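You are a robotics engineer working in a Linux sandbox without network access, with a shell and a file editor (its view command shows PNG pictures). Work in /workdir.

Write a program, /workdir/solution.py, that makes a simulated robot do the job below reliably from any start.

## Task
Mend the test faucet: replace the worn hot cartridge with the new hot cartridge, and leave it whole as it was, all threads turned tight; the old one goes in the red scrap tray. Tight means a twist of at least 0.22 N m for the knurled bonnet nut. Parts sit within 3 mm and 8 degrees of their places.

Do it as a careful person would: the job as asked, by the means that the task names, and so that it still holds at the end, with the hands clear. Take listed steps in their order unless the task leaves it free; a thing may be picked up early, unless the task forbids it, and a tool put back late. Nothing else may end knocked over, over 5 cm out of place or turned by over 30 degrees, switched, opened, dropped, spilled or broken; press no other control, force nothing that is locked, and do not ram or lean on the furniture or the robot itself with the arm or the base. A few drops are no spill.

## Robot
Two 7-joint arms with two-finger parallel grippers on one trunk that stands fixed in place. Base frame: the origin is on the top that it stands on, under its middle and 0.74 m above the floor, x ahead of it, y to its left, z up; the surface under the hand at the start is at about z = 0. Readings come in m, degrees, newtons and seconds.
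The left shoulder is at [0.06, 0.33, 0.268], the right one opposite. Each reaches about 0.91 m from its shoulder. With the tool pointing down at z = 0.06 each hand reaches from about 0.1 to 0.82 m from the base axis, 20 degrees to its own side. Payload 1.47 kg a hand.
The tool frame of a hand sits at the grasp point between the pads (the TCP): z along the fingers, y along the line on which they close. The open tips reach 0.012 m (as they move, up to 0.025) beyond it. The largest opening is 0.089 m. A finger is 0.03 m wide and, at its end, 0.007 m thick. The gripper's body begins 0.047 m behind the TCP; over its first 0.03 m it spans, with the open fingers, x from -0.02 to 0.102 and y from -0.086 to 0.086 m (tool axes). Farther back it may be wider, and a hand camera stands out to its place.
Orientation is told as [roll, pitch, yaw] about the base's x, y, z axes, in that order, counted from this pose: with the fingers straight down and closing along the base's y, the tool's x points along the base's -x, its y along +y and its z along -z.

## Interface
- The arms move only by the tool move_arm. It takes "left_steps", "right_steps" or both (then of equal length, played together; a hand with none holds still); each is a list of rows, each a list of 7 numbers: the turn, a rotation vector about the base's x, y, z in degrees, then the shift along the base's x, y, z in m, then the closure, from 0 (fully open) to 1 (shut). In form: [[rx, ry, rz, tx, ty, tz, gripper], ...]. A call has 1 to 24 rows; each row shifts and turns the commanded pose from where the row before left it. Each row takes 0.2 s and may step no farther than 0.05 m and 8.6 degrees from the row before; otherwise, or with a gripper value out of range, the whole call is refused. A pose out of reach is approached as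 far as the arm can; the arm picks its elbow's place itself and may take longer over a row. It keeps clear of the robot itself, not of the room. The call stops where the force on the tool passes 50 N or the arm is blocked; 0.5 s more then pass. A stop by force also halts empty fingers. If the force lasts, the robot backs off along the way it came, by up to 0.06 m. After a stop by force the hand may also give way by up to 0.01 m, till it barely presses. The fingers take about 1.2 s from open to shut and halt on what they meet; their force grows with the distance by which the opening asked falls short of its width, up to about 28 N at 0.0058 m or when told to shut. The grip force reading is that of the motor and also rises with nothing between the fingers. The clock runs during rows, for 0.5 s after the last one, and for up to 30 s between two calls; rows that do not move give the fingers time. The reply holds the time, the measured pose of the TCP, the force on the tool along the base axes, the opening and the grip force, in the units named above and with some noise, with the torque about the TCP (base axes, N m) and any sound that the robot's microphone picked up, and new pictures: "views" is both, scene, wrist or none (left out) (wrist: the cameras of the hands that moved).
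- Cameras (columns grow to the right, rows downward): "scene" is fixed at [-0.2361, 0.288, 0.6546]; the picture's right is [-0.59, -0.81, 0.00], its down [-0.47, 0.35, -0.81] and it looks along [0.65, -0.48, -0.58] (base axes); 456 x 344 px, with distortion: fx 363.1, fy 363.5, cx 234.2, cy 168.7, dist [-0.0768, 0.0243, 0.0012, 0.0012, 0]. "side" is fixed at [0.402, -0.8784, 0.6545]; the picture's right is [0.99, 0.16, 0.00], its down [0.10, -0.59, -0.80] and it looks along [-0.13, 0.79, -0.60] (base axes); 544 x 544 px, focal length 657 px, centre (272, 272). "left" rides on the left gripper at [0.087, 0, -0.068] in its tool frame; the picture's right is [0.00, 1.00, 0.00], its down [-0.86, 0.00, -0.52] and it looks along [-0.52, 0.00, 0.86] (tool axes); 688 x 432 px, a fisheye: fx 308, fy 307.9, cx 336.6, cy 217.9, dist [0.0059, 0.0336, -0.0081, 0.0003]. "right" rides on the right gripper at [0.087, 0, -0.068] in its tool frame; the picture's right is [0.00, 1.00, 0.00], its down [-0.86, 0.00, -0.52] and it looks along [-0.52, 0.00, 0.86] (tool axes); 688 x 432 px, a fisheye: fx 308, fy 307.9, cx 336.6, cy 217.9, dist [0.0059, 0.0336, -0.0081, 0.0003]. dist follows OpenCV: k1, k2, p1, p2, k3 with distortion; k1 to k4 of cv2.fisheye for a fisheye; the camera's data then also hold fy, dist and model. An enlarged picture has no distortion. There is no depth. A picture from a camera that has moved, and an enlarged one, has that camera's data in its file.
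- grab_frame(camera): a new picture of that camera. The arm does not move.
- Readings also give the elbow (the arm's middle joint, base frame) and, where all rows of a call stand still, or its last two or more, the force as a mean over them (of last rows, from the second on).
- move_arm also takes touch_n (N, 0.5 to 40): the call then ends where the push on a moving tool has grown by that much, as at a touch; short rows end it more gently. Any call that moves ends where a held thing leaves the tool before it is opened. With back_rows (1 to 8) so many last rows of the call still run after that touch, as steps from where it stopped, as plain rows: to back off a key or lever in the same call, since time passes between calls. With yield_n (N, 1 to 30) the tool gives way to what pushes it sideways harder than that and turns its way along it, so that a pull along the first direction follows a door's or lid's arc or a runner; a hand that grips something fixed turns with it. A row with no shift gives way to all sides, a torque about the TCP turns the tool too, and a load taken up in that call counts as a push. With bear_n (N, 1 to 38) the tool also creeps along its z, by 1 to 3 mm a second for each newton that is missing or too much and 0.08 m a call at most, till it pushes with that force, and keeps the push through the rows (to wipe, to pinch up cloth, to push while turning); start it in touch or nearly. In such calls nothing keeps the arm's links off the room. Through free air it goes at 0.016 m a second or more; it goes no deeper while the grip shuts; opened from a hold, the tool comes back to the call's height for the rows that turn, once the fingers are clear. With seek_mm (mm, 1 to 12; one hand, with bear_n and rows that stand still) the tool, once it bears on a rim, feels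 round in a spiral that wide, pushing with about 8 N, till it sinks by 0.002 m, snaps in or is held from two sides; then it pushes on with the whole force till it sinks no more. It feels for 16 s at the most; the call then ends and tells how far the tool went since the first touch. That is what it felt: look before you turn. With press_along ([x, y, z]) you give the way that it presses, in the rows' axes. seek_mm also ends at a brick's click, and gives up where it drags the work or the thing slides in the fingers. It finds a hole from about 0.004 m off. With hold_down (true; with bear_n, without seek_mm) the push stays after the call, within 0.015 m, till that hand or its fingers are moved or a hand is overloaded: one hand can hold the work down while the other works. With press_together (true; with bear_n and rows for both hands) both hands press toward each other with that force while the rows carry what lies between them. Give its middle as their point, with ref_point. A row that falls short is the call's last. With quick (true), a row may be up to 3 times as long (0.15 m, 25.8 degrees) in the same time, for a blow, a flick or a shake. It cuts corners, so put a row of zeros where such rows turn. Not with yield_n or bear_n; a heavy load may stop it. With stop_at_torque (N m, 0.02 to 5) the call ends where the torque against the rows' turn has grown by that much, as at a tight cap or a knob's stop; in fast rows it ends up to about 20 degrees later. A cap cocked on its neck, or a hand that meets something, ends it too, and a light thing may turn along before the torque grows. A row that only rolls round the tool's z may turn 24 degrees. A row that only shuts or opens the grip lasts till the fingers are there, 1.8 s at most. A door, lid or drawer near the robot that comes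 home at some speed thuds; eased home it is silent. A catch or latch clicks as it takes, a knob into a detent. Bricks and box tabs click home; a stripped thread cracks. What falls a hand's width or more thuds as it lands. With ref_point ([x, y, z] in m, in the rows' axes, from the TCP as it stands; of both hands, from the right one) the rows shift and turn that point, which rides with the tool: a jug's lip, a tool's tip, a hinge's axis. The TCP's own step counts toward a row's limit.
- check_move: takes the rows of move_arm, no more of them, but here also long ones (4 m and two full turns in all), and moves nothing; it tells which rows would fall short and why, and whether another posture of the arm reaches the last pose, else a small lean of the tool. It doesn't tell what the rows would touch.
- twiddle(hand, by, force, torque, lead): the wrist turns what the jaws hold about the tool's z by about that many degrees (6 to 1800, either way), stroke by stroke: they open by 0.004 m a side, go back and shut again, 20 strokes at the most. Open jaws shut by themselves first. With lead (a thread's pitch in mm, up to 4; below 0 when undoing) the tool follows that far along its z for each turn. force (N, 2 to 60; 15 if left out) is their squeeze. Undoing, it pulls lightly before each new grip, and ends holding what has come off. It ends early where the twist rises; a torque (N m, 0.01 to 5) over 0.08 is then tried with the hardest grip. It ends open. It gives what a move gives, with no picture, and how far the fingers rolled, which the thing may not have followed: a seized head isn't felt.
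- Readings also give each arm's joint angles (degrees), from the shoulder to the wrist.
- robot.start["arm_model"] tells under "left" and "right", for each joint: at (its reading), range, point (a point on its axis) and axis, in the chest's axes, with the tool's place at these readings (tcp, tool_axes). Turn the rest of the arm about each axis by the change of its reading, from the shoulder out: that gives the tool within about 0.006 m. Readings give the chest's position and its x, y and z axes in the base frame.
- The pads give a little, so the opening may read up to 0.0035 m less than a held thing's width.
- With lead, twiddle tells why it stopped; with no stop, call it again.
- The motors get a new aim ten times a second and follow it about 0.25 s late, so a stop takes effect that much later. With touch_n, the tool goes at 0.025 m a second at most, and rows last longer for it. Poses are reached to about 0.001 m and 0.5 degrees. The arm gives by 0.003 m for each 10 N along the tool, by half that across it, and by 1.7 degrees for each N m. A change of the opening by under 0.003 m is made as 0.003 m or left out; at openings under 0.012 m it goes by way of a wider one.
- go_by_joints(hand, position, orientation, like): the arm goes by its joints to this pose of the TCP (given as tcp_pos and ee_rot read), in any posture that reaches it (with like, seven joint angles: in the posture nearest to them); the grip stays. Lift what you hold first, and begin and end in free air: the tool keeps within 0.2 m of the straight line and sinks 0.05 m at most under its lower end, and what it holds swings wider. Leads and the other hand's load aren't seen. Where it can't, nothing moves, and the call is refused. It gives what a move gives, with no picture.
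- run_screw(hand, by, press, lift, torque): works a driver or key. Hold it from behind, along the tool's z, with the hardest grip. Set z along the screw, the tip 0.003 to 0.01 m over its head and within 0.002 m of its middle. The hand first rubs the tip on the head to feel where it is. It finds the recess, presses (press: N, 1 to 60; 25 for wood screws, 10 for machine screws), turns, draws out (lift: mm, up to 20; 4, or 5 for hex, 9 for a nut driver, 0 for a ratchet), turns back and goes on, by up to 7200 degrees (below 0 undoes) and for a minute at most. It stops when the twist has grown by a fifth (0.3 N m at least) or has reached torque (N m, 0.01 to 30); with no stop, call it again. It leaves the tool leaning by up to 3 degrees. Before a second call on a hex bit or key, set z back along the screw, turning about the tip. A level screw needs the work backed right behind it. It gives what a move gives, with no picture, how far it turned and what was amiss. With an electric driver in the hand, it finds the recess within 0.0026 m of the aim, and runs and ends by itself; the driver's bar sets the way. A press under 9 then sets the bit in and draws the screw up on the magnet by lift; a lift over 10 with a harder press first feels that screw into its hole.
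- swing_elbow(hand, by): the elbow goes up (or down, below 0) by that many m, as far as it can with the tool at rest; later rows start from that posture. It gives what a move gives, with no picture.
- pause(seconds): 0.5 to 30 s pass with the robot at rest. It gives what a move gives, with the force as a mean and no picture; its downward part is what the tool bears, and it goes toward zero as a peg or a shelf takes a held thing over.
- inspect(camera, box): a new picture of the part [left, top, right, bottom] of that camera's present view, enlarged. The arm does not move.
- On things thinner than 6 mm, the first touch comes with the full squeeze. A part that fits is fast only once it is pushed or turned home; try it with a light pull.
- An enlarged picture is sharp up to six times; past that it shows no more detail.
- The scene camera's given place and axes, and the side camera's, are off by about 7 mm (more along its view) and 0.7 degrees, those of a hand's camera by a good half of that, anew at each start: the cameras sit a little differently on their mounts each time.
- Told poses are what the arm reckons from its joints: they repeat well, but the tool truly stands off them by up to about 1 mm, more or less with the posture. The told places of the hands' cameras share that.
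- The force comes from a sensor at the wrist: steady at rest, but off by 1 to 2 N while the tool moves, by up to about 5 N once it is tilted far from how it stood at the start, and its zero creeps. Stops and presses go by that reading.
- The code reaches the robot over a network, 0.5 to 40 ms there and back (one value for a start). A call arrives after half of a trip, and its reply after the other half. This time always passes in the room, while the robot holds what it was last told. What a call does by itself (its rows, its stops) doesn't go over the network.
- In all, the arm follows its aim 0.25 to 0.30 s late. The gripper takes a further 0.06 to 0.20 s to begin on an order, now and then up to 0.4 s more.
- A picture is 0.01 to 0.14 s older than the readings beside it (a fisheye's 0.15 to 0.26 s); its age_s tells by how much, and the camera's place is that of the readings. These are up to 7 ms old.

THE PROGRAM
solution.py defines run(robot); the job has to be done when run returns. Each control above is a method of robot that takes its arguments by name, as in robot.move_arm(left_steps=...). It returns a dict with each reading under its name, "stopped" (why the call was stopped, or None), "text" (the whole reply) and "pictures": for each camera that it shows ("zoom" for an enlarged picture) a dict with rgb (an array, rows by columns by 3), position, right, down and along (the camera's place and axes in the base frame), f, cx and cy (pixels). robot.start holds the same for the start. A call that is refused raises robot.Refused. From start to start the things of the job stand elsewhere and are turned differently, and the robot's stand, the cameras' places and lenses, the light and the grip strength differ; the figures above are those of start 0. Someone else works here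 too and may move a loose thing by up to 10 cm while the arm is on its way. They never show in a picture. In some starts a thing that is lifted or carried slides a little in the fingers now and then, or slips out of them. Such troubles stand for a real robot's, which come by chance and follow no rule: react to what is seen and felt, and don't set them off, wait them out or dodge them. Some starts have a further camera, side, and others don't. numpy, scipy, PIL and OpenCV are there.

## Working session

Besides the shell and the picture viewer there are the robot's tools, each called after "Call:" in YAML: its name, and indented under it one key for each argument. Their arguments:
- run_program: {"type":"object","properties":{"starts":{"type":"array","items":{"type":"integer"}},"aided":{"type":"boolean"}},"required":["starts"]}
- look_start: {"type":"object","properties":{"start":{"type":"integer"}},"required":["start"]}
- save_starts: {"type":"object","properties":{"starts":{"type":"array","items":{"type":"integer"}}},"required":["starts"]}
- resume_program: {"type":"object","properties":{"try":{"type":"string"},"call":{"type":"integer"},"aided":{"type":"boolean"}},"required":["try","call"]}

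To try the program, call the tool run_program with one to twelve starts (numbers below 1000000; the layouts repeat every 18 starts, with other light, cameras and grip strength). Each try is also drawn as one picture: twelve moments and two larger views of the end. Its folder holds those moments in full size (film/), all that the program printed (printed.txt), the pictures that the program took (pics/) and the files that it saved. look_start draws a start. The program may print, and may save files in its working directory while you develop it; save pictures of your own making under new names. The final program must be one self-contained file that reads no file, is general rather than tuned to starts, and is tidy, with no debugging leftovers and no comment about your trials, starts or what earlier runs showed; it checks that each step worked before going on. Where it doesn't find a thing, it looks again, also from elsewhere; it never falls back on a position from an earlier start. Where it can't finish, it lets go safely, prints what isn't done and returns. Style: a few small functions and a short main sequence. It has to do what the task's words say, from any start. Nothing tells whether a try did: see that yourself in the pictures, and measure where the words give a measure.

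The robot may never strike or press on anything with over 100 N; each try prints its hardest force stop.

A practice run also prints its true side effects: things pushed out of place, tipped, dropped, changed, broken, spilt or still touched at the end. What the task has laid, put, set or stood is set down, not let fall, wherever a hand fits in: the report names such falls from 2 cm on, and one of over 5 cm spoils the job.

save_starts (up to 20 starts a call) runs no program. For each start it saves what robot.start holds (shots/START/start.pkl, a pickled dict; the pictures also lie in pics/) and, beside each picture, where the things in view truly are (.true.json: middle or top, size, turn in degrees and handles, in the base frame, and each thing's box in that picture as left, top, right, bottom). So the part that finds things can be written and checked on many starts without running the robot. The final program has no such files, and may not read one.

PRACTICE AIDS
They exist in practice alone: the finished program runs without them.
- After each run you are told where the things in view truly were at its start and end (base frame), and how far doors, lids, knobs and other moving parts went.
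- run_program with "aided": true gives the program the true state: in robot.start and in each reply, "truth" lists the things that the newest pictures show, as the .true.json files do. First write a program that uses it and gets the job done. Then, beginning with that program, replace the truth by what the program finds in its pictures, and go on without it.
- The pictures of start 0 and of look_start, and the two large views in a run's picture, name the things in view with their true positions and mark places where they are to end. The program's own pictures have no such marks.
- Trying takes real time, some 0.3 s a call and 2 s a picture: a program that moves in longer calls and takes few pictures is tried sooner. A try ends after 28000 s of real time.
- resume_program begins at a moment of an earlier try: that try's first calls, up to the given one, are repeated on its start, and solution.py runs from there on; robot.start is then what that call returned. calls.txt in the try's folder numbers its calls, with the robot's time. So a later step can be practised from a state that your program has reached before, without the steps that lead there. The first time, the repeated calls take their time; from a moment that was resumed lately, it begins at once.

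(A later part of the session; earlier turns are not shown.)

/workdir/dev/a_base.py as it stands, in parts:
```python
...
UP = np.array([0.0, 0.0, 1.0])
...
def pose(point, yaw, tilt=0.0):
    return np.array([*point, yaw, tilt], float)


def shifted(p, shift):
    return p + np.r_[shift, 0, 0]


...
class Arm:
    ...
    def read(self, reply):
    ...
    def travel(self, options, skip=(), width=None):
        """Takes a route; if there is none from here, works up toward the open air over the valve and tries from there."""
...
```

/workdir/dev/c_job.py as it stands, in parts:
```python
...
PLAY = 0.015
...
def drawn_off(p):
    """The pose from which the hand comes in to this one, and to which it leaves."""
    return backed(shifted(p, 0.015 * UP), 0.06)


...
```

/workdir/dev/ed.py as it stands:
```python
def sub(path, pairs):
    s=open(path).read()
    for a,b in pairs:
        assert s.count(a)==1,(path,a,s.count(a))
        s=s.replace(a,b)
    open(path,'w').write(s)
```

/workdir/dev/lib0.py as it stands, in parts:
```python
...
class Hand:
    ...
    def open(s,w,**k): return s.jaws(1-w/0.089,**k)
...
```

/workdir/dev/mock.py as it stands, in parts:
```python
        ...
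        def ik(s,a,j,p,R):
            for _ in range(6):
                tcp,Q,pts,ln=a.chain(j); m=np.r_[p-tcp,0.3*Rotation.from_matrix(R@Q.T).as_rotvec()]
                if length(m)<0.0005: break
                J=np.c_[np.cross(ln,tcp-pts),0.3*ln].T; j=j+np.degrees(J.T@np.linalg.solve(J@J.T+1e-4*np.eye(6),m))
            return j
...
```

```bash
cd /workdir/dev; head -c 29000 c_job.py
```

```text
# ---------------------------------------------------------------- finding things

RESTS = np.r_[[UP, -UP], heading(np.arange(0, 360, 10))]
STEM_TOP = 0.09


class Part:
    """A part of the valve, and where it was last known to be: its middle, its axis and its own x axis (mark).

    Seat is its underside's height on the valve. The pads take it across its girth, pinch over its underside, the tips
    keeping low over that; or endwise, if it lies where they cannot get at its sides. Balks are the yaws of failed grips.
    """

    def __init__(self, name, shape, seat, girth, pinch, low):
        self.name, self.shape, self.seat, self.girth, self.pinch, self.low = name, shape, seat, girth, pinch, low
        self.middle, self.axis, self.mark, self.balks = None, UP, heading(0), []
        self.lost = self.fitted = self.endwise = False

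    @property
    def width(self):
        return self.shape.height if self.endwise else self.girth

    def balk(self, yaw):
        self.lost, self.balks = True, self.balks + [yaw]


class Scout:
    """Finds the faucet and what stands round it, sends the spare arm aside, and keeps track of the parts."""

    def __init__(self, robot):
        self.robot, self.room, self.outlooks = robot, Room(), None
        arms = [Arm(robot, side, self.room) for side in ("left", "right")]
        self.spot_faucet(arms)
        self.arm, spare = sorted(arms, key=lambda arm: length(arm.base - self.room.faucet.world(BOARD[0])))
        self.eye = Eye(self.arm)
        self.stow(spare)
        self.first_views = self.survey()
        self.measure_room(self.first_views)

    def spot_faucet(self, arms):
        views = [View(picture) for picture in self.robot.start["pictures"].values()]
        for turn, arm in itertools.product((0, 90, 90, -270), arms):
            if self.guess_faucet(views):
                return
            arm.route([(0, [pose([*arm.aim[:2], 0.42], arm.aim[3] + turn)])])
            views = [Eye(arm).wide(), View(self.robot.grab_frame(camera="scene")["pictures"]["scene"])]
        raise Trouble("the faucet does not show")

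    def guess_faucet(self, views):
        merit, faucet = max((guess for view in views for guess in faucet_guesses(view)), key=lambda guess: guess[0], default=(0, None))
        say('faucet merit %.2f' % merit, faucet and (faucet.origin, faucet.yaw))  #DEV
        if merit > 0.2:
            self.room.faucet = faucet
        return merit > 0.2

    def stow(self, arm):
        side = np.sign(arm.base[1])
        arm.route([(30 * k, [pose(arm.base + 0.26 * heading(side * way) + 0.42 * UP, yaw)])
                   for k, way in enumerate((20, 0, -15)) for yaw in range(0, 360, 30)])
        tcp, axes, points, _ = arm.chain(arm.joints)
        bones = [*points[[1, 3, 5, 6]], tcp - 0.03 * axes[:, 2]]
        self.room.rods.update({f"spare arm {k}": (a, b, 0.06) for k, (a, b) in enumerate(zip(bones, bones[1:]))})

    def survey(self):
        """Four views from high over the hot valve, from the same poses each time."""
        arm, above, views = self.arm, self.room.faucet.origin + 0.33 * UP, []
        inward = bearing(arm.base - above)
        turns = np.copysign(1, wrap(arm.aim[3] - inward)) * np.array([135, 45, -45, -135])
        self.outlooks = self.outlooks or [[(abs(off), [pose(above, inward + turn + off)]) for off in (0, -20, 20, -40, 40)] for turn in turns]
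        arm.jaws(OPEN)
        for options in self.outlooks:
            options[:] = [(0, arm.travel(options))]
            views.append(self.eye.wide())
        return views

    def elsewhere(self):
        """Pairs of views from other places round the faucet."""
        for u, v in itertools.product((0.35, 0.1, -0.15), (-0.2, 0.0)):
            with contextlib.suppress(Trouble):
                yield self.look_twice(self.room.faucet.world([u, v, 0]), (0.3,), self.eye.wide)

    def look_twice(self, spot, distances, look):
        """Two views of the spot along rays that lie well apart, the fingers pointing at it from one of these distances."""
        options = [(200 * far + abs(tilt), backed(pose(spot, yaw, tilt), far))
                   for far, yaw, tilt in itertools.product(distances, range(0, 360, 20), (0, -20, -35, 20))]
        self.arm.travel([(cost, [p]) for cost, p in options])
        first = look()
        alike = lambda p: unit(p[:3] + tool_axes(p) @ CAMERA - spot) @ unit(first.eye - spot) > 0.91
        self.arm.travel([(cost + 500 * alike(p), [p]) for cost, p in options])
        return [first, look()]

    def measure_room(self, views):
        room = self.room
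        self.guess_faucet(views)
        self.eye.mount, room.faucet = calibrate(views, room.faucet)
        room.rods["valve"] = (room.faucet.origin, room.faucet.origin + UP * STEM_TOP, 0.026)
        room.leaflet = find_leaflet(views, room.faucet)
        self.locate_tray(views)
        points = room.faucet.world(grid(np.arange(-0.36, 0.56, 0.005), np.arange(-0.36, 0.16, 0.005), [0]))
        things = cKDTree(points[clutter(views, points) > 0.12])
        spots = room.faucet.world(grid(np.arange(-0.3, 0.5, 0.01), np.arange(-0.3, 0.1, 0.01), [0]))
        self.bare = spots[things.query(spots)[0] > 0.04]
        say('room', room.faucet.origin, room.faucet.yaw, 'leaflet', room.faucet.local(room.leaflet.origin), 'tray', room.faucet.local(room.tray.origin), 'bare', len(self.bare))  #DEV

    def locate_tray(self, views):
        for views in itertools.chain([views], self.elsewhere()):
            tray = find_tray(views)
            if tray:
                self.room.tray = tray
                return
        raise Trouble("the scrap tray does not show")

    def seat(self, part):
        return self.room.faucet.origin + UP * (part.seat + part.shape.height / 2)

    def on_valve(self, part):
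        return length((part.middle - self.seat(part))[:2]) < 0.006 and part.middle[2] > 0.03

    def resting(self, part, spot, reach, pitch, axes):
        """Places (middles, axes) that the part may have come to rest at near the spot, those on the valve too."""
        spots = spot * [1, 1, 0] + grid(*[np.arange(-reach, reach + 1e-6, pitch)] * 2, [0])
        spots = spots[length(spots - self.room.faucet.origin) > 0.015]
        spots[:, 2] = self.room.floor(spots)
        places = [(spots + UP * part.shape.rise(axis), np.tile(axis, (len(spots), 1))) for axis in axes]
        if length((spot - self.room.faucet.origin)[:2]) < reach + 0.01:
            stack = self.seat(part) + np.outer(np.arange(0, STEM_TOP - part.seat + 0.001, pitch), UP)
            places.append((stack, np.tile(UP, (len(stack), 1))))
        return [np.concatenate(arrays) for arrays in zip(*places)]

    def note(self, part, views, middle, axis, score):
        """Takes a fit as the part's place, if it is good enough; one that has the part leaning must be better."""
        part.lost = score < (0.36 if 0.2 < abs(axis[2]) < 0.99 else 0.26)
        truth_line(self, part, middle, axis, score)  #DEV
        if not part.lost:
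            part.middle, part.axis, part.mark = middle, axis, part.shape.spin(views, middle, axis, part.mark)
            half = axis * max(0, part.shape.height / 2 - part.shape.radius)
            self.room.rods[part.name] = (middle - half, middle + half, part.shape.radius + 0.004)
            if self.on_valve(part):
                del self.room.rods[part.name]
        return not part.lost

    def sight(self, part):
        """From where the hand is, checks that the part is about where it should be, and measures it there."""
        views = [self.eye.close(part.middle)]
        if self.on_valve(part):
            places, moves = self.resting(part, self.seat(part), 0, 0.001, []), np.diag([0.3, 0.3, 1])
        else:
            places, moves = (part.middle + grid(*[np.arange(-0.012, 0.0121, 0.0015)] * 2, [0]), part.axis), np.eye(3)[:2]
        if not self.note(part, views, *part.shape.search(views, *places, 0.0015, moves)):
            raise Trouble(f"the {part.name} is not where it was")

    def examine(self, part, spot):
        """Looks closely at a spot from two sides; true if the part is there, however it lies."""
        spot = spot * [1, 1, 0] + UP * (0.02 + self.room.floor(spot))
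        views = self.look_twice(spot, (0.11, 0.15, 0.2), lambda: self.eye.close(spot, 0.06))
        middle, axis, score = part.shape.search(views, *self.resting(part, spot, 0.021, 0.003, RESTS), 0.003, np.eye(3), loose=True)
        taken = any(length(middle - (a + b) / 2) < 0.015 for name, (a, b, _) in self.room.rods.items() if name != "valve")
        axis = UP * np.sign(axis[2]) if abs(axis[2]) > 0.99 else axis
        rest = self.room.floor(middle) + part.shape.rise(axis)
        middle[2] = rest if abs(middle[2] - rest) < 0.005 else middle[2]
        return self.note(part, views, middle, axis, 0 if taken else score)

    def likely(self, part, views, before=None):
        """Spots worth a close look: where the table differs from the views before, and where something has the part's shape."""
        points = self.room.faucet.world(grid(np.arange(-0.4, 0.6, 0.002), np.arange(-0.4, 0.36, 0.002), [0]))
        points[:, 2] = self.room.floor(points)
        free = (self.room.distance(points + 0.012 * UP, ("board", "tray")) > 0.005) & (points[:, 0] > -0.06)
        spots = []
        if before:
            changed = cv2.GaussianBlur(np.float32(change(before, views, points + 0.012 * UP) * free).reshape(500, -1), (0, 0), 5).ravel()
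            spots = sorted(points[peaks(points, changed - 0.12, 0.04, 12)], key=lambda spot: length(spot - part.middle))
            say('changed', [(self.room.faucet.local(points[i]).round(3).tolist(), round(float(changed[i]), 2)) for i in peaks(points, changed - 0.05, 0.04, 8)])  #DEV
        points = points[free & (points[:, 2] == 0) & (clutter(views, points) > 0.08)]
        scores = np.sort(part.shape.scores(views, points + UP * part.shape.rise(UP), UP, 0.001), 0)[-2:].mean(0)
        say('shaped', [(self.room.faucet.local(points[i]).round(3).tolist(), round(float(scores[i]), 2)) for i in peaks(points, scores, 0.03, 4)])  #DEV
        return spots + list(points[peaks(points, scores, 0.03, 4)])

    def places_to_look(self, part):
        if part.middle is None:
            yield from self.likely(part, self.first_views)
        else:
            yield part.middle
            with contextlib.suppress(Trouble):
                yield from self.likely(part, self.survey(), self.first_views)
            yield self.seat(part)
        for views in self.elsewhere():
            yield from self.likely(part, views)[:2]

    def find(self, part):
        self.room.rods.pop(part.name, None)
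        for spot in self.places_to_look(part):
            with contextlib.suppress(Trouble):
                if self.examine(part, spot):
                    return
        raise Trouble(f"the {part.name} is nowhere to be seen")


# ---------------------------------------------------------------- handling the parts

TILTS = (-35, 50)
STROKE = np.array([0, 0, 0.0005, 120, 0])
THREAD = 0.0045
TIGHT = 0.38
PLAY = 0.015
PUSH = 0.05
PUSHING_HANDS = [(0, 0), (0, -30), (180, 0), (180, 30), (180, 50), *itertools.product((90, 270), (0, -30, 30, 50))]


def righting_tilt(axis):
    """The hand's tilt that sets upright what has this axis in the tool frame; what is held endwise counts as lying."""
    return np.degrees(np.arctan2(axis[0], -axis[2])) if abs(axis[1]) < 0.7 else 90.0


def drawn_off(p):
    """The pose from which the hand comes in to this one, and to which it leaves."""
    return backed(shifted(p, 0.015 * UP), 0.06)


class Fitter:
    """Takes the parts from place to place with one hand."""

    def __init__(self, robot):
        self.scout = Scout(robot)
        self.arm, self.room, self.held, self.random = self.scout.arm, self.scout.room, None, np.random.default_rng(0)
        self.knob = Part("knob", KNOB, 0.077, 0.0455, 0.0145, 0.002)
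        self.sleeve = Part("trim sleeve", SLEEVE, 0.03, 0.045, 0.02, 0.006)
        self.nut = Part("bonnet nut", NUT, 0.042, 0.038, 0.0085, 0.002)
        self.worn, self.new = (Part(name, CARTRIDGE, 0.034, 0.012, 0.038, 0.025) for name in ("worn cartridge", "new cartridge"))
        for part in (self.knob, self.sleeve, self.nut, self.worn):
            part.middle, part.mark = self.scout.seat(part), self.room.faucet.axes[0]

    def bring(self, part, place, arrived):
        """Works on until the part is seen to have arrived, taking it up again from wherever a mishap leaves it."""
        for _ in range(24):
            if part.lost:
                self.scout.find(part)
            if not self.held and arrived(part):
                return
            try:
                if self.held:
                    place(part)
                elif len(part.balks) % 3 == 2 and not self.scout.on_valve(part):
                    self.push_clear(part)
                else:
                    self.pick(part)
            except Trouble as trouble:
                print(f"With the {part.name}: {trouble}.")
                say('TROUBLE', part.name, trouble)  #DEV
                self.recover(part)
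        raise Trouble(f"the {part.name} would not go to its place")

    def recover(self, part):
        """Frees the hand after a mishap, with the part if it is still held, and gives up the place for setting things down."""
        arm, scout = self.arm, self.scout
        scout.bare = scout.bare[length((scout.bare - arm.pose[:3])[:, :2]) > 0.03]
        with contextlib.suppress(Trouble):
            arm.stay(3)
        if self.held and abs(arm.width - part.width) > 0.004:
            self.let_go(part)
            part.lost = True
        elif not self.held and arm.closure == 1:
            self.let_go(part)
        with contextlib.suppress(Trouble):
            arm.rise(max(0.01, 0.16 - arm.aim[2]), touch_n=15)
            if self.held:
                self.gauge(part)

    # ------------------------------------------------------------ taking

    def approach(self, part, yaw, tilt=0, aside=0):
        """The poses that lead to the grip on the part, the grip last."""
        along = 0 if part.endwise else max(part.pinch, part.low + 0.019 * length(part.axis[:2])) - part.shape.height / 2
        lowest = part.middle[2] - part.shape.rise(part.axis) + (part.low if part.axis[2] > 0.9 else 0.002)
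        grip = kept_over(backed(pose(part.middle + along * part.axis + aside * heading(yaw), yaw, tilt), 0.013), lowest, part.width)
        return [drawn_off(grip), shifted(grip, 0.015 * UP), grip]

    def grips(self, part):
        """The ways to take the part, as options for travel; best are those from which it can be set upright."""
        on_valve, level = self.scout.on_valve(part), abs(part.axis[2]) > 0.97
        first, step = (bearing(part.mark), 45 if part is self.knob else 15) if level else (bearing(part.axis) + 90 * part.endwise, 180)
        tilts = [0] if on_valve else [0, -10, -20, -30, 10, 20, 30, 45]
        asides = [0, -0.008, 0.008] if part.balks and not on_valve and (level or part.endwise) else [0]
        for yaw, tilt, aside in itertools.product(first + np.arange(0, 360, step), tilts, asides):
            stops = self.approach(part, yaw, tilt, aside)
            stops += [stops[-1] + STROKE] * int(on_valve and part is self.nut)
            upright = righting_tilt(part.axis @ tool_axes(stops[-1]))
            awry = abs(wrap((yaw + stops[-1][3]) / 2 - bearing(part.mark), 180 if part.shape is CARTRIDGE else 360))
            cost = 0.3 * awry + abs(tilt) + 2000 * abs(aside) + 200 * (abs(upright) > 5) + 5 * abs(upright - np.clip(upright, *TILTS))
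            yield cost + 150 * sum(abs(wrap(yaw - balk, 180)) < 40 for balk in part.balks), stops

    def under(self, part):
        """The names of the part and of what it is on or in, which the fingers may come close to."""
        room, middle = self.room, part.middle
        things = {"tray": room.in_tray(middle), "board": room.on_board(middle), "valve": length((middle - room.faucet.origin)[:2]) < 0.04}
        return [part.name, *(name for name in things if things[name])]

    def reach_for(self, part):
        """Brings the open fingers round the part, after a last look at it."""
        arm, middle, mark = self.arm, part.middle, part.mark
        part.endwise = abs(part.axis[2]) < 0.5 and len(part.balks) % 3 == 1
        arm.jaws(part.width + PLAY)
        try:
            stops = arm.travel(list(self.grips(part)), self.under(part))
        except Trouble:
            part.balk(np.nan)
            raise
        self.scout.sight(part)
        turned = wrap(bearing(part.mark) - bearing(mark)) * (part is self.knob and part.axis[2] > 0.97)
        if length((part.middle - middle)[:2]) > 0.004 or abs(turned) > 8:
            raise Trouble("it has been moved")
        above, near, grip = stops[:3] + pose(part.middle - middle, turned)
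        arm.move(above)
        if arm.move(near, touch_n=6) or arm.move(grip, 0.004, touch_n=6) and arm.pose[2] - grip[2] > 0.004:
            part.balk(grip[3])
            raise Trouble("the fingers met something on their way down")

    def pushes(self, part):
        """The ways to push the part along with the shut fingertips, as options for travel; best are those toward open ground."""
        rise = part.shape.rise(part.axis)
        for way in range(0, 360, 15):
            track = part.middle + np.outer([0, PUSH / 3, PUSH], heading(way))
            gaps = np.minimum(*(self.room.distance(track + UP * height, self.under(part)) for height in (0, 0.09)))
            cost = 20000 * max(0, gaps[0] - gaps[1]) + 4000 * max(0, 0.08 - gaps[2]) + 1000 * max(0, 0.25 - length(track[2] - self.arm.base))
            for (turn, tilt), low in itertools.product(PUSHING_HANDS, (0.004 - rise, rise - 0.01)):
                behind = part.shape.rise(part.axis, heading(way)) + (0.011 if turn % 180 else 0.016)
                tip = pose(part.middle + UP * low - (behind + 0.003) * heading(way), way + turn, tilt)
                start = kept_over(backed(tip, tip_reach(0)), tip[2], 0)
                yield cost + abs(tilt) + 500 * low + 100 * self.random.random(), [drawn_off(start), start, shifted(start, track[2] - track[0])]

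    def push_clear(self, part):
        """Pushes a part that the fingers cannot get round to where there is more room."""
        arm = self.arm
        part.balk(np.nan)
        arm.jaws(0)
        _, start, end = arm.travel(list(self.pushes(part)), self.under(part))
        if not arm.move(start, 0.01, touch_n=6):
            arm.move(end, 0.01, touch_n=8)
            part.middle = part.middle + (arm.aim - start)[:3]
            arm.move(arm.aim + 0.15 * (start - end))
        arm.move(drawn_off(arm.aim))

    def pick(self, part):
        self.reach_for(part)
        arm, grip, on_valve = self.arm, self.arm.aim, self.scout.on_valve(part)
        self.grip(part)
        self.in_hand = np.array([part.middle - arm.pose[:3], part.axis, part.mark]) @ arm.axes * [[1, on_valve, 1], [1, 1, 1], [1, 1, 1]]
        if on_valve and part is self.nut:
            self.unscrew(part, grip)
        self.held, part.fitted, part.balks = part, False, []
        self.room.rods.pop(part.name, None)
        arm.load = np.array([[*self.in_hand[0], max(part.shape.radius, part.shape.height / 2)]])
        arm.rise(0.01, 0.0025)
        arm.move(shifted(arm.aim, UP * (STEM_TOP + 0.02 - part.seat)) if on_valve else drawn_off(grip), 0.01)

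    def grip(self, part):
        self.arm.jaws(0)
        if abs(self.arm.width - part.width) > 0.004:
            part.lost = True
            raise Trouble("the fingers did not close on it")

    def unscrew(self, nut, grip):
        """Undoes the nut stroke by stroke, until it follows a light pull."""
        arm = self.arm
        for _ in range(16):
            arm.move(grip + STROKE, turn=20)
            grip, nut.middle = shifted(grip, STROKE[:3]), nut.middle + STROKE[:3]
            if nut.middle[2] - self.scout.seat(nut)[2] > 0.003:
                arm.rise(0.003, 0.0015)
                arm.stay(3)
                if arm.force[2] > -3:
                    return
                arm.rise(-0.003)
            arm.jaws(nut.width + 0.01)
            arm.move(grip, turn=20)
            self.grip(nut)
        raise Trouble("it does not come off its thread")

    # ------------------------------------------------------------ setting down

    def carrying(self, middle, yaw, tilt):
        """The hand's pose that has the held part's middle at this point."""
        hand = pose(middle, yaw, tilt)
        return shifted(hand, -tool_axes(hand) @ self.in_hand[0])

    def let_go(self, part):
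        if self.held:
            part.middle, part.axis, part.mark = self.in_hand @ self.arm.axes.T + [self.arm.pose[:3], 0 * UP, 0 * UP]
        self.held, self.arm.load = None, np.zeros((0, 4))
        self.arm.jaws(part.width + PLAY)

    def set_down(self, part, spots, tilts, skip=()):
        """Stands or lays the held part on the best of the spots; spots and tilts come with their costs."""
        arm, options = self.arm, []
        for (far, spot), (odd, tilt), yaw in itertools.product(spots, tilts, range(0, 360, 30)):
            axis = tool_axes(pose(spot, yaw, tilt)) @ self.in_hand[1]
            down = kept_over(self.carrying(spot + UP * part.shape.rise(axis), yaw, tilt), spot[2] + 0.002, arm.width)
            again = pose(spot + 0.035 * UP, bearing(axis) + 180, -30)
            awkward = arm.strain(again) + 300 * (arm.clearance(again[None])[0] < 0.015) if abs(axis[2]) < 0.7 and not skip else 0
            options.append((far + odd + awkward, [shifted(down, 0.04 * UP), down]))
        down = arm.travel(options, skip, part.width + PLAY)[-1]
        if arm.move(shifted(down, 0.009 * UP), touch_n=4) or not arm.rise(-0.02, 0.002, touch_n=3):
            raise Trouble("it did not come down where it should")
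        self.let_go(part)
        part.lost = True
        arm.move(drawn_off(arm.aim))
        if part.axis[2] > 0.997:
            part.axis, part.middle[2] = UP, self.room.floor(part.middle) + part.shape.rise(UP)
            self.scout.sight(part)

    def park(self, part):
        """Sets the part down on the bare table: upright, or on its side if it has to be turned over in two goes."""
        arm, room, spots = self.arm, self.room, self.scout.bare
        own, other, gaps = length(spots - arm.base), length(spots - arm.base * [1, -1, 1]), room.distance(spots + 0.02 * UP)
        cramped = np.maximum(0, [0.27 - own, own - 0.62, 0.24 - other, 0.16 - spots[:, 0], 3 * (0.07 - gaps)]).sum(0)
        costs, fit = 300 * length(spots - room.faucet.origin) + 1000 * cramped, (gaps > 0.05) & (own > 0.2) & (spots[:, 0] > 0.05)
        upright = righting_tilt(self.in_hand[1])
        wanted = upright if abs(upright - np.clip(upright, *TILTS)) < 22 else upright - np.copysign(90, upright)
        best = np.clip(wanted, *TILTS)
        tilts = [(0, best)] + [(60, 0.9 * best), (400, wrap(upright, 90))] * int(abs(best) > 31)
        self.set_down(part, [(costs[i], spots[i]) for i in peaks(spots, fit * (1000 - costs), 0.04, 25)], tilts)

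    def parked(self, part):
        clear = self.room.distance(part.middle, [part.name]) > 0.04
        return clear and part.axis[2] > 0.97 and self.room.floor(part.middle) == 0

    def scrap(self, part):
        arm, room = self.arm, self.room
        arm.travel([(0, [pose(room.tray.origin + 0.2 * UP, yaw, arm.aim[4])]) for yaw in range(0, 360, 30)])
        self.scout.locate_tray([self.scout.eye.wide()])
        self.set_down(part, [(0, room.tray.origin + 0.004 * UP)], [(0, wrap(righting_tilt(self.in_hand[1]), 90))], ["tray"])
        arm.rise(0.08)
        self.scout.locate_tray([self.scout.eye.wide()])

    def scrapped(self, part):
        return self.room.in_tray(part.middle) and part.middle[2] < 0.04

    # ------------------------------------------------------------ fitting

    def gauge(self, part):
        """Measures where the part sits in the fingers, in case it has slid."""
        arm = self.arm
        view = self.scout.eye.close(arm.pose[:3] + arm.axes @ self.in_hand[0])
        view.window = lambda points: np.abs((points - arm.pose[:3]) @ arm.axes[:, 1]) < 0.45 * part.width
        places = arm.pose[:3] + (self.in_hand[0] + grid(np.arange(-0.008, 0.0081, 0.001), [0], np.arange(-0.01, 0.0101, 0.001))) @ arm.axes.T
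        middle, _, score = part.shape.search([view], places, arm.axes @ self.in_hand[1], 0.001, np.eye(3))
        truth_line(self.scout, part, middle, UP, score); say('GAUGE', (1000 * self.in_hand[0]).round(1), (1000 * (middle - arm.pose[:3]) @ arm.axes).round(1))  #DEV
        if score > 0.2:
            self.in_hand[0] = (middle - arm.pose[:3]) @ arm.axes

    def put_on(self, part):
        arm, seat, faucet = self.arm, self.scout.seat(part), self.room.faucet
        tilt = righting_tilt(self.in_hand[1])
        if abs(tilt) > 5:
            return self.park(part)
        own = faucet.yaw - bearing(tool_axes(pose(seat, 0, tilt)) @ self.in_hand[2])
        lift, options = UP * (STEM_TOP + 0.03 - part.seat), []
        for turn in np.arange(0, 360, part.shape.period):
            home = self.carrying(seat, own + turn, tilt)
            stops = [shifted(home, lift), home] + [home - STROKE] * int(part is self.nut)
            options.append((0.3 * abs(wrap((home + stops[-1])[3] / 2 - faucet.yaw)) + 40 * (turn > 0 and part is not self.nut), stops))
        yaw = arm.travel(options, ["valve", "board"])[0][3]
        self.gauge(part)
        try:
            self.slide_on(part, self.carrying(seat, yaw, tilt))
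        except Trouble:
            if abs(arm.width - part.width) > 0.004:
                raise
            arm.move(shifted(self.carrying(seat, yaw, tilt), lift), 0.005)
            return self.park(part)
        self.let_go(part)
        if part is self.nut:
            self.tighten(part, yaw)
        arm.rise(0.06)
        if part is self.knob:
            self.press_home(part)
        arm.move(self.approach(part, yaw)[0])
        self.scout.sight(part)
        part.fitted = True

    def slide_on(self, part, home):
        """Lowers the held part to its seat, feeling for the way in wherever it catches."""
        arm = self.arm
        first = 0.06 if part.shape is CARTRIDGE else STEM_TOP
        short = 0.003 + THREAD * (part is self.nut)
        arm.move(shifted(home, UP * (first + 0.006 - part.seat)), 0.01)
        for _ in range(5):
            arm.rise(home[2] - 0.004 - arm.aim[2], 0.003, touch_n=4)
            gap = arm.pose[2] - home[2]
            say('GAP', part.name, round(gap, 4), (1000 * (arm.pose - home)[:2]).round(1))  #DEV
            if gap < short:
                return
            if part.shape is CARTRIDGE and gap < 0.008:
                arm.play(through([arm.aim + [0, 0, 0, turn, 0] for turn in (0, 12, -12, 0)], turn=2)[1:], bear_n=4)
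            else:
                arm.stay(4, bear_n=6, seek_mm=3)
        raise Trouble("it does not slide on")

    def tighten(self, nut, yaw):
        """Runs the nut down stroke by stroke, and once it resists turns it on by degrees until the twist is enough."""
        arm, twists = self.arm, [0]
        for stroke in range(14):
            nut.middle, nut.axis = self.scout.seat(nut) + UP * max(0, THREAD - stroke * STROKE[2]), UP
            grip = self.approach(nut, yaw)[-1]
            arm.move(grip, turn=20)
            zero = arm.torque[2]
            self.grip(nut)
            while wrap(yaw - arm.aim[3] - STROKE[3] / 2) < STROKE[3] / 2 - 1:
                if twists[-1] < 0.1 and not arm.move(grip - STROKE, turn=10, stop_at_torque=0.15):
                    break
                arm.move(arm.aim - [0, 0, 0, 2, 0])
                twists.append(arm.torque[2] - zero)
                say('TWIST', round(twists[-1], 3))  #DEV
                if np.mean(twists[-2:]) > TIGHT:
                    return arm.jaws(nut.width + PLAY)
            arm.jaws(nut.width + 0.01)
        raise Trouble("it does not get tight")

    def press_home(self, knob):
        """Presses on the knob with the shut fingertips until it snaps."""
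        arm = self.arm
        arm.jaws(0)
        top = self.scout.seat(knob) + UP * (KNOB.height / 2 + tip_reach(0))
        arm.move(pose(top + 0.012 * UP, arm.aim[3]), 0.01)
        arm.rise(-0.016, 0.002, touch_n=4)
        arm.heard.clear()
        for _ in range(14):
            if "snap" in str(arm.heard) or arm.force[2] > 38:
                break
            arm.rise(-0.0015)
        arm.rise(0.03)
        arm.jaws(knob.width + PLAY)
        if "snap" not in str(arm.heard):
            raise Trouble("it did not snap home")

    def seated(self, part):
        return part.fitted and self.scout.on_valve(part) and part.middle[2] - self.scout.seat(part)[2] < 0.003

    def withdraw(self):
        """Sets down whatever is still held, and lifts the hand clear."""
        with contextlib.suppress(Trouble):
            if self.held:
       
```

```bash
cd /workdir/dev; tail -c +28900 c_job.py; echo ------; cat z_dev.py; echo -----; cat build.sh mk.sh sh.sh; echo ----; cat mock.py
```

```text
lifts the hand clear."""
        with contextlib.suppress(Trouble):
            if self.held:
                self.park(self.held)
        with contextlib.suppress(Trouble):
            if self.held:
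                self.arm.rise(-self.arm.aim[2], 0.005, touch_n=3)
                self.let_go(self.held)
            self.arm.rise(max(0.01, 0.25 - self.arm.aim[2]))


def run(robot):
    try:
        fitter = Fitter(robot)
        fitter.scout.find(fitter.new)
    except (Trouble, robot.Refused) as trouble:
        return print(f"Nothing is done: {trouble}.")
    steps = [(f"take off the {part.name}", part, fitter.park, fitter.parked) for part in (fitter.knob, fitter.sleeve, fitter.nut)]
    steps += [("scrap the worn cartridge", fitter.worn, fitter.scrap, fitter.scrapped)]
    steps += [(f"fit the {part.name}", part, fitter.put_on, fitter.seated) for part in (fitter.new, fitter.nut, fitter.sleeve, fitter.knob)]
    try:
        while steps:
            say('STEP', steps[0][0])  #DEV
            fitter.bring(*steps[0][1:])
            steps.pop(0)
        print("The faucet is mended.")
    except (Trouble, robot.Refused) as trouble:
        say(traceback.format_exc())  #DEV
        print(f"Stopped, as {trouble}. Not done: {', '.join(step[0] for step in steps)}.")
    fitter.withdraw()
------


import time, traceback, pickle, collections
np.set_printoptions(precision=4,suppress=True,linewidth=200)
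LOG=open('log.txt','w'); DATA=[]; WHY=collections.Counter(); TRUTH={}
TNAME={'knob':'hot knob','trim sleeve':'trim sleeve','bonnet nut':'knurled bonnet nut','worn cartridge':'worn hot cartridge','new cartridge':'hot cartridge'}
def say(*a): print(*a,file=LOG,flush=True)
def log(arm, r):
    arm.reply=r
    extra=[l[:230] for l in r['text'].split('\n') if not l.startswith(('left_','right_','chest','clock','truth','left joints','right joints'))]
    extra=[e.replace('the force on the tool changed by as much as was asked','TOUCH').split('; the commanded')[0] for e in extra]
    say(f"  {arm.side[0]} t={r['clock']:.1f}",arm.pose.round(4).tolist(),'F',arm.force.tolist(),'T',arm.torque.tolist(),'w',arm.width,'j',arm.joints.round().astype(int).tolist(),extra or '')
def keep(arm,r):
    TRUTH['now']=r.get('truth') or []; TRUTH['n']=TRUTH.get('n',0)+1
    say('PIC',TRUTH['n'],list(r['pictures']))
    return r
def truth_line(scout,part,middle,axis,score):
    ts=[t for t in TRUTH['now'] if t['name']==TNAME[part.name]]
    t=min(ts,key=lambda t:length(t['centre']-middle)) if ts else None
    say('FIT',part.name,'score %.2f'%score,(1000*scout.room.faucet.local(middle)).round(1),'axis',axis.round(2),'mark was %.0f'%bearing(part.mark),
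        t and f"err {(1000*(middle-t['centre'])).round(1)} yaw {t['yaw']} tilt {t['tilt']}")
-----
#!/bin/bash
# build.sh dev [extra] | final
cd /workdir/dev
if [ "$1" = final ]; then
  cat a_base.py b_see.py c_job.py | grep -v '#DEV' | python -c "
import sys,re
s=sys.stdin.read()
s=s.replace('keep(self.arm, self.arm.robot.grab_frame(camera=self.arm.side))','self.arm.robot.grab_frame(camera=self.arm.side)').replace('keep(arm, arm.robot.inspect(camera=arm.side, box=box))','arm.robot.inspect(camera=arm.side, box=box)')
sys.stdout.write(s)" > ../solution.py
else
  cat a_base.py b_see.py c_job.py z_dev.py $2 > ../solution.py
fi
python -m py_compile ../solution.py && wc -l ../solution.py
#!/bin/bash
# mk.sh MODE FROM TO
cd /workdir/dev; export OMP_NUM_THREADS=1 OPENBLAS_NUM_THREADS=1
timeout 570 python mock.py $1 $(seq $2 2 $3) > /tmp/o1.txt 2>&1 &
timeout 570 python mock.py $1 $(seq $(($2+1)) 2 $3) > /tmp/o2.txt 2>&1; wait
cat /tmp/o1.txt /tmp/o2.txt | sort -n > /tmp/o.txt; echo "OK $(grep -c ' OK ' /tmp/o.txt) of $(wc -l < /tmp/o.txt)"
#!/bin/bash
grep -v -E "^  [lr] t=|^   route|^PIC" /workdir/runs/$1/log.txt | cut -c1-${2:-200}
----
"""Offline stand-in: kinematics, crude physics and true perception, to test the routes and the recovery logic.
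usage: mock.py MODE seeds...   MODE: plain | drop | move ; seed%18 is the layout"""
import sys,pickle,json,glob,os,time,types,numpy as np
from scipy.spatial.transform import Rotation
os.chdir('/tmp')
def make(seed,mode):
    G={}; exec(open('/workdir/solution.py').read().replace("'log.txt'",f"'mock_{mode}{seed}.txt'"),G); globals().update({k:v for k,v in G.items() if not k.startswith('__')})
    n=seed%18; rng=np.random.default_rng(seed); T={}
    for f in glob.glob(f'/workdir/shots/{n}/pics/*.true.json'):
        for t in json.load(open(f))['things']:
            if 'centre' in t: T[t['name']]=t
    faucet=Frame(T['hot knob']['centre'],T['hot knob']['yaw']); L=T['leaflet']
    true=Room(); true.faucet=faucet; true.leaflet=Frame(np.array(L['centre'])-0.0965*heading(L['yaw']+90),L['yaw']); true.tray=Frame(faucet.world([0.38,-0.06,0]),faucet.yaw)
    true.rods['valve']=(faucet.origin,faucet.origin+0.06*UP,0.02)
    holder=faucet.world([-0.17,-0.085,0])
    S={'knob':(KNOB,0.077,0.0455),'trim sleeve':(SLEEVE,0.03,0.045),'bonnet nut':(NUT,0.042,0.038),'worn cartridge':(CARTRIDGE,0.034,0.012),'new cartridge':(CARTRIDGE,0.034,0.012)}
    P={k:np.array([faucet.origin+UP*(s[1]+s[0].height/2),UP,faucet.axes[0]]) for k,s in S.items()}
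    P['new cartridge']=np.array([T['hot cartridge']['centre'],UP,heading(T['hot cartridge']['yaw'])])
    def free(name,spot,gap):
        return true.distance(spot*[1,1,0]+0.015*UP)>gap and length((spot-holder)[:2])>gap+0.03 and all(length((spot-P[k][0])[:2])>gap+0.025 for k in P if k!=name)
    if mode=='rand':
        while 1:
            c=faucet.world([rng.uniform(-.25,.25),rng.uniform(-.25,.13),0.028])
            if free('new cartridge',c,0.05) and c[0]>0.02: break
        P['new cartridge']=np.array([c,UP,heading(rng.uniform(0,360))])
    class Mock:
        class Refused(Exception): pass
        def __init__(s):
            s.start=pickle.load(open(f'/workdir/shots/{n}/start.pkl','rb')); s.arms={k:Arm(s,k,Room()) for k in('left','right')}
            s.r=dict(s.start,pictures={}); s.held=None; s.picks=0; s.tw=0; s.events=[]; s.j=[]; s.carry=0; s.top=0
            s.when=int(rng.choice([1,2,3,4,5,6,7,8])); s.armed=mode in('drop','move')
        def reply(s,why=None,text=''): return dict(s.r,stopped=why,text=text)
        def check_move(s,**k): s.fresh=0; return s.reply()
        def swing_elbow(s,hand,by):
            a=s.arms[hand]; j=a.joints.astype(float)
            for _ in range(30):
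                tcp,Q,pts,ln=a.chain(j); J=np.c_[np.cross(ln,tcp-pts),0.3*ln].T; nv=np.linalg.svd(J)[2][-1]
                z=[a.chain(j+d*nv)[2][3][2] for d in(-2,0,2)]; k=np.argmax(z)
                if k==1: break
                j=s.ik(a,j+(k-1)*2*nv,a.pose[:3],a.axes)
            s.r[hand+'_joint angles']=j.tolist(); a.read(s.reply()); return s.reply()
        def ik(s,a,j,p,R):
            for _ in range(6):
                tcp,Q,pts,ln=a.chain(j); m=np.r_[p-tcp,0.3*Rotation.from_matrix(R@Q.T).as_rotvec()]
                if length(m)<0.0005: break
                J=np.c_[np.cross(ln,tcp-pts),0.3*ln].T; j=j+np.degrees(J.T@np.linalg.solve(J@J.T+1e-4*np.eye(6),m))
            return j
        def support(s,name):
            m,ax,_=P[name]
            return S[name][1]+S[name][0].height/2 if length((m-faucet.origin)[:2])<0.006 else true.floor(m)+S[name][0].rise(ax)
        def settle(s,name):
            ax=P[name][1]; P[name][1]=UP*np.sign(ax[2]) if abs(ax[2])>0.93 else unit(ax*[1,1,0])
            z=P[name][0][2]; P[name][0][2]=s.support(name); return z-P[name][0][2]
        def fits(s,name,c,ax):
            sh=S[name][0]; c=c*[1,1,0]+UP*(true.floor(c)+sh.rise(ax)); k=np.linspace(0,360,24)
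            if abs(ax[2])>.9: pts=c+sh.radius*heading(k)
            else: n=np.cross(ax,UP); pts=c+grid(np.linspace(-1,1,5)*sh.height/2,[-sh.radius,sh.radius])@np.array([ax,n])
            skip=['board']*int(true.on_board(c))+['tray']*int(true.in_tray(c))
            return true.distance(pts,skip).min()>0 and length((pts-holder)[:,:2]).min()>0.02 and all(length((pts-P[k][0])[:,:2]).min()>S[k][0].radius for k in P if k!=name) and (true.in_tray(pts)==true.in_tray(c)).all()
        def scatter(s,name,reach,turn):
            while 1:
                c=P[name][0]+rng.uniform(0.3,1)*reach*heading(rng.uniform(0,360))
                ax=P[name][1]
                if turn: ax=[UP,-UP,heading(rng.uniform(0,360)),heading(rng.uniform(0,360))][rng.integers(2*(S[name][0] is CARTRIDGE),4)]
                if s.fits(name,c,ax) if turn else free(name,c,0.04): break
                reach*=1.02
            P[name][0]=c; P[name][1]=ax
            P[name][2]=unit(np.cross(P[name][1],rng.normal(size=3))); s.settle(name); s.armed=False
            s.events.append(f"{mode} {name} at {P[name][0][:2].round(2)} local {faucet.local(c)[:2].round(2)} axis {P[name][1].round(1)}"); say('EVENT',s.events[-1])
        def move_arm(s,left_steps=None,right_steps=None,**o):
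            side='left' if left_steps else 'right'; a=s.arms[side]; rows=np.array(left_steps or right_steps)
            assert len(rows)<=24 and (length(rows[:,3:6])<=0.05).all() and (length(rows[:,:3])<=24).all()
            p,R,j=a.pose[:3].copy(),a.axes,a.joints; why=None; text=''
            for k,row in enumerate(rows):
                R=Rotation.from_rotvec(row[:3],degrees=True).as_matrix()@R; p=p+row[3:6]; j=s.ik(a,j,p,R); s.j.append(j)
                if abs(j[6])>175 or j[3]>180.5 or abs(j[0])>175: why='limit %s'%j.round(); break
                if 'stop_at_torque' in o and k==3: break
                tip=p+0.025*R[:,2]
                if not s.held and row[6]==1 and o.get('touch_n')==8:
                    nm=s.part.name; d=unit(row[3:6])
                    if (P[nm][0]-tip)@d<S[nm][0].rise(P[nm][1],d)+0.013:
                        for _ in range(30):
                            c=P[nm][0]+row[3:6]+rng.normal(size=3)*[.002,.002,0]; ax=Rotation.from_euler('z',rng.normal()*6,degrees=True).apply(P[nm][1])
                            if s.fits(nm,c,ax): P[nm][2]=unit(np.cross(np.cross(ax,P[nm][2]),ax)); P[nm][0],P[nm][1]=c,ax; s.settle(nm); break
                        else: why='was asked'; break
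                    if k==0: s.events.append('push')
                if s.held:
                    P[s.held]=s.rel@R.T+[p,0*UP,0*UP]; d=s.support(s.held)-P[s.held][0][2]; s.carry+=length(row[3:6]); s.top=max(s.top,p[2])
                    if d>0 and 'touch_n' in o: p=p+d*UP; P[s.held][0][2]+=d; why='was asked'; break
                    if s.armed and mode=='drop' and s.picks>=s.when and length(row[3:5])>0.01 and rng.random()<0.2:
                        s.scatter(s.held,0.08,True); s.held=None; s.r[side+'_width']=0.0; why='the held thing left the tool'; break
            w=(1-rows[-1,6])*0.089
            if s.held and w>0:
                fall=s.settle(s.held)
                if fall>0.012: s.events.append(f'FALL {s.held} {fall:.3f}')
                if length((P[s.held][0]-faucet.origin)[:2])>0.006: s.events.append(f"{s.held[:4]}@{P[s.held][0][:2].round(2)}"+('' if P[s.held][1][2]>.9 else 'L'))
                s.held=None; s.fresh=1
            elif not s.held and w==0 and s.r[side+'_width']>0:
                tip=p+0.013*R[:,2]; near=[k for k in P if length(P[k][0]-tip)<0.02 and (length((P[k][0]-faucet.origin)[:2])>0.006 or k==s.part.name)]
                if near:
                    s.held=near[0]; s.rel=(P[s.held]-[p,0*UP,0*UP])@R; s.picks+=s.held!=getattr(s,'last',0) or length((p-faucet.origin)[:2])>0.01; s.last=s.held
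                    s.w=S[s.held][0].height if abs(s.rel[1][1])>0.7 else S[s.held][2]
            if 'stop_at_torque' in o: why='torque'; s.tw=1
            elif s.tw and w==0: s.tw+=1
            else: s.tw=0
            s.r[side+'_ft_torque']=[0,0,0.1*s.tw]; s.r[side+'_width']=s.w if s.held else w
            s.r[side+'_tcp_pos']=p.tolist(); s.r[side+'_ee_rot']=Rotation.from_matrix(R*[-1,1,-1]).as_euler('xyz',degrees=True).tolist(); s.r[side+'_joint angles']=j.tolist()
            s.r['clock']+=0.2*len(rows)+0.5
            if w==0 and not s.held: text='heard: snap'
            a.read(s.reply()); return s.reply(why,text)
    m=Mock()
    def look(e,*a):
        e.arm.stay(); return types.SimpleNamespace(eye=e.arm.pose[:3]+e.arm.axes@CAMERA)
    Eye.wide=Eye.close=look
    def spot_faucet(s,arms): s.room.faucet=faucet
    def measure_room(s,views):
        s.room.leaflet,s.room.tray=true.leaflet,true.tray; s.room.rods['valve']=(faucet.origin,faucet.origin+UP*STEM_TOP,0.026)
        spots=faucet.world(grid(np.arange(-0.3,0.5,0.01),np.arange(-0.3,0.1,0.01),[0]))
        s.bare=spots[(true.distance(spots+0.01*UP)>0.055)&(length(spots-holder)>0.08)&(length((spots-P['new cartridge'][0])[:,:2])>0.06)]
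    def note(s,part,ok):
        m.part=part; part.lost=not ok
        if ok:
            Shape.spin=lambda *a:P[part.name][2].copy(); return NOTE(s,part,[],P[part.name][0].copy(),P[part.name][1].copy(),0.5)
    NOTE=Scout.note; G['truth_line']=lambda sc,part,mid,*a:say('FIT',part.name,mid)
    def sight(s,part):
        if not note(s,part,length(P[part.name][0]-part.middle)<0.012): raise Trouble('not where it was')
        if m.armed and mode=='move' and m.picks>=min(m.when,7) and not s.on_valve(part) and s.arm.width>0.02 and not getattr(m,'fresh',0): m.scatter(part.name,0.1,False)
    def examine(s,part,spot):
        spot=spot*[1,1,0]+UP*(0.02+s.room.floor(spot)); s.look_twice(spot,(0.11,0.15,0.2),s.eye.wide)
        return note(s,part,length((P[part.name][0]-spot)[:2])<0.025)
    Scout.spot_faucet,Scout.measure_room,Scout.sight,Scout.examine=spot_faucet,measure_room,sight,examine
    Scout.likely=lambda s,part,views,before=None:[holder,P[part.name][0]*[1,1,0]]; Scout.locate_tray=lambda *a:None; Fitter.gauge=lambda *a:None
    said=[]; G['print']=lambda *a,**k:print(*a,**k) if k else said.append(a[0])
    t=time.time(); G['run'](m); J=np.array(m.j); log=open(f'mock_{mode}{seed}.txt').read()
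    print(seed,'OK ' if 'mended' in said[-1] else 'FAIL','clock %d cpu %d'%(m.r['clock'],time.time()-t),'carry %.1f top %.2f'%(m.carry,m.top),'j3 %d j4 %d j7 %d'%tuple(np.abs(J[:,[2,3,6]]).max(0)),'noway',log.count('no way'),'|',' '.join(m.events[max([0]+[i for i,e in enumerate(m.events) if e.startswith(mode)]):][:7]),'|',''.join({'n':'N'}.get(x[-20],'') or ('S' if 'left the' in x else 'W' if 'clear way' in x else 'J' if 'limit' in x else '?') for x in said[:-1]),said[-1][11:55]*('mended' not in said[-1]),flush=True)
for seed in map(int,sys.argv[2:]):
    if seed%18!=15: make(seed,sys.argv[1])
```

```bash
cd /workdir/dev; cat ed.py; cp a_base.py b_see.py c_job.py old/ ; python - <<'E'
from ed import sub
sub('mock.py',[("open('/workdir/solution.py').read()","''.join(open('/workdir/dev/'+f).read() for f in('a_base.py','b_see.py','c_job.py','z_dev.py'))"),
("""                j=s.ik(a,j+(k-1)*2*nv,a.pose[:3],a.axes)
""","""                jn=s.ik(a,j+(k-1)*2*nv,a.pose[:3],a.axes)
                if abs(jn[6])>max(172,abs(j[6])): break
                j=jn
""")])
sub('c_job.py',[("""            options.append((far + odd + awkward, [shifted(down, 0.04 * UP), down]))
        down = arm.travel(options, skip, part.width + PLAY)[-1]
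""","""            options.append((far + odd + awkward, [shifted(down, 0.04 * UP), down, drawn_off(down), shifted(drawn_off(down), 0.05 * UP)]))
        down = arm.travel(options, skip, part.width + PLAY)[1]
""")])
E
export OMP_NUM_THREADS=1 OPENBLAS_NUM_THREADS=1
(timeout 500 python mock.py drop 10 13 19 28 2>&1 | cut -c1-330 >/tmp/a.txt) & timeout 500 python mock.py drop 50 72 74 103 2>&1 | cut -c1-330; wait; cat /tmp/a.txt
```

```text
def sub(path, pairs):
    s=open(path).read()
    for a,b in pairs:
        assert s.count(a)==1,(path,a,s.count(a))
        s=s.replace(a,b)
    open(path,'w').write(s)
50 FAIL clock 400 cpu 83 carry 4.5 top 0.32 j3 119 j4 171 j7 166 noway 46 | drop trim sleeve at [ 0.24 -0.01] local [-0.05 -0.01] axis [ 1.  -0.1  0. ] push trim@[ 0.37 -0.3 ]L trim@[ 0.57 -0.22] trim@[ 0.57 -0.15] | SWWWWWWWWWWWWWWWW  the trim sleeve would not go to its place. 
72 OK  clock 354 cpu 4 carry 4.0 top 0.24 j3 81 j4 171 j7 166 noway 0 | drop knob at [0.28 0.11] local [-0.11  0.11] axis [-0.4  0.9  0. ] knob@[0.24 0.11] | S 
74 FAIL clock 196 cpu 81 carry 1.1 top 0.16 j3 66 j4 166 j7 172 noway 28 | drop trim sleeve at [0.5  0.34] local [-0.12 -0.06] axis [-1.  -0.1  0. ] trim@[0.58 0.34]L trim@[0.58 0.34] | SW  the bonnet nut is nowhere to be seen. Not d
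103 OK  clock 381 cpu 5 carry 4.6 top 0.24 j3 51 j4 169 j7 168 noway 2 | drop new cartridge at [ 0.24 -0.15] local [ 0.04 -0.1 ] axis [0.8 0.6 0. ] new @[0.17 0.16]L new @[0.17 0.16] | SW 
10 OK  clock 505 cpu 9 carry 5.7 top 0.24 j3 79 j4 177 j7 157 noway 8 | drop trim sleeve at [ 0.22 -0.1 ] local [ 0.05 -0.08] axis [ 0.9 -0.4  0. ] push push trim@[ 0.54 -0.18]L trim@[ 0.59 -0.23] | SWWWW 
13 OK  clock 373 cpu 5 carry 4.3 top 0.24 j3 51 j4 169 j7 168 noway 2 | drop knob at [ 0.19 -0.06] local [-0.05 -0.08] axis [ 0.8 -0.5  0. ] knob@[0.25 0.11]L knob@[0.25 0.11] | SW 
19 OK  clock 435 cpu 7 carry 6.0 top 0.24 j3 47 j4 162 j7 158 noway 6 | drop new cartridge at [0.27 0.  ] local [0.01 0.08] axis [-0.9  0.4  0. ] push new @[ 0.56 -0.3 ]L new @[ 0.56 -0.3 ] | SWWW 
28 OK  clock 389 cpu 5 carry 5.1 top 0.24 j3 44 j4 170 j7 157 noway 0 | drop new cartridge at [ 0.33 -0.33] local [ 0.29 -0.17] axis [ 0.4 -0.9  0. ] new @[ 0.59 -0.23] | S 
```

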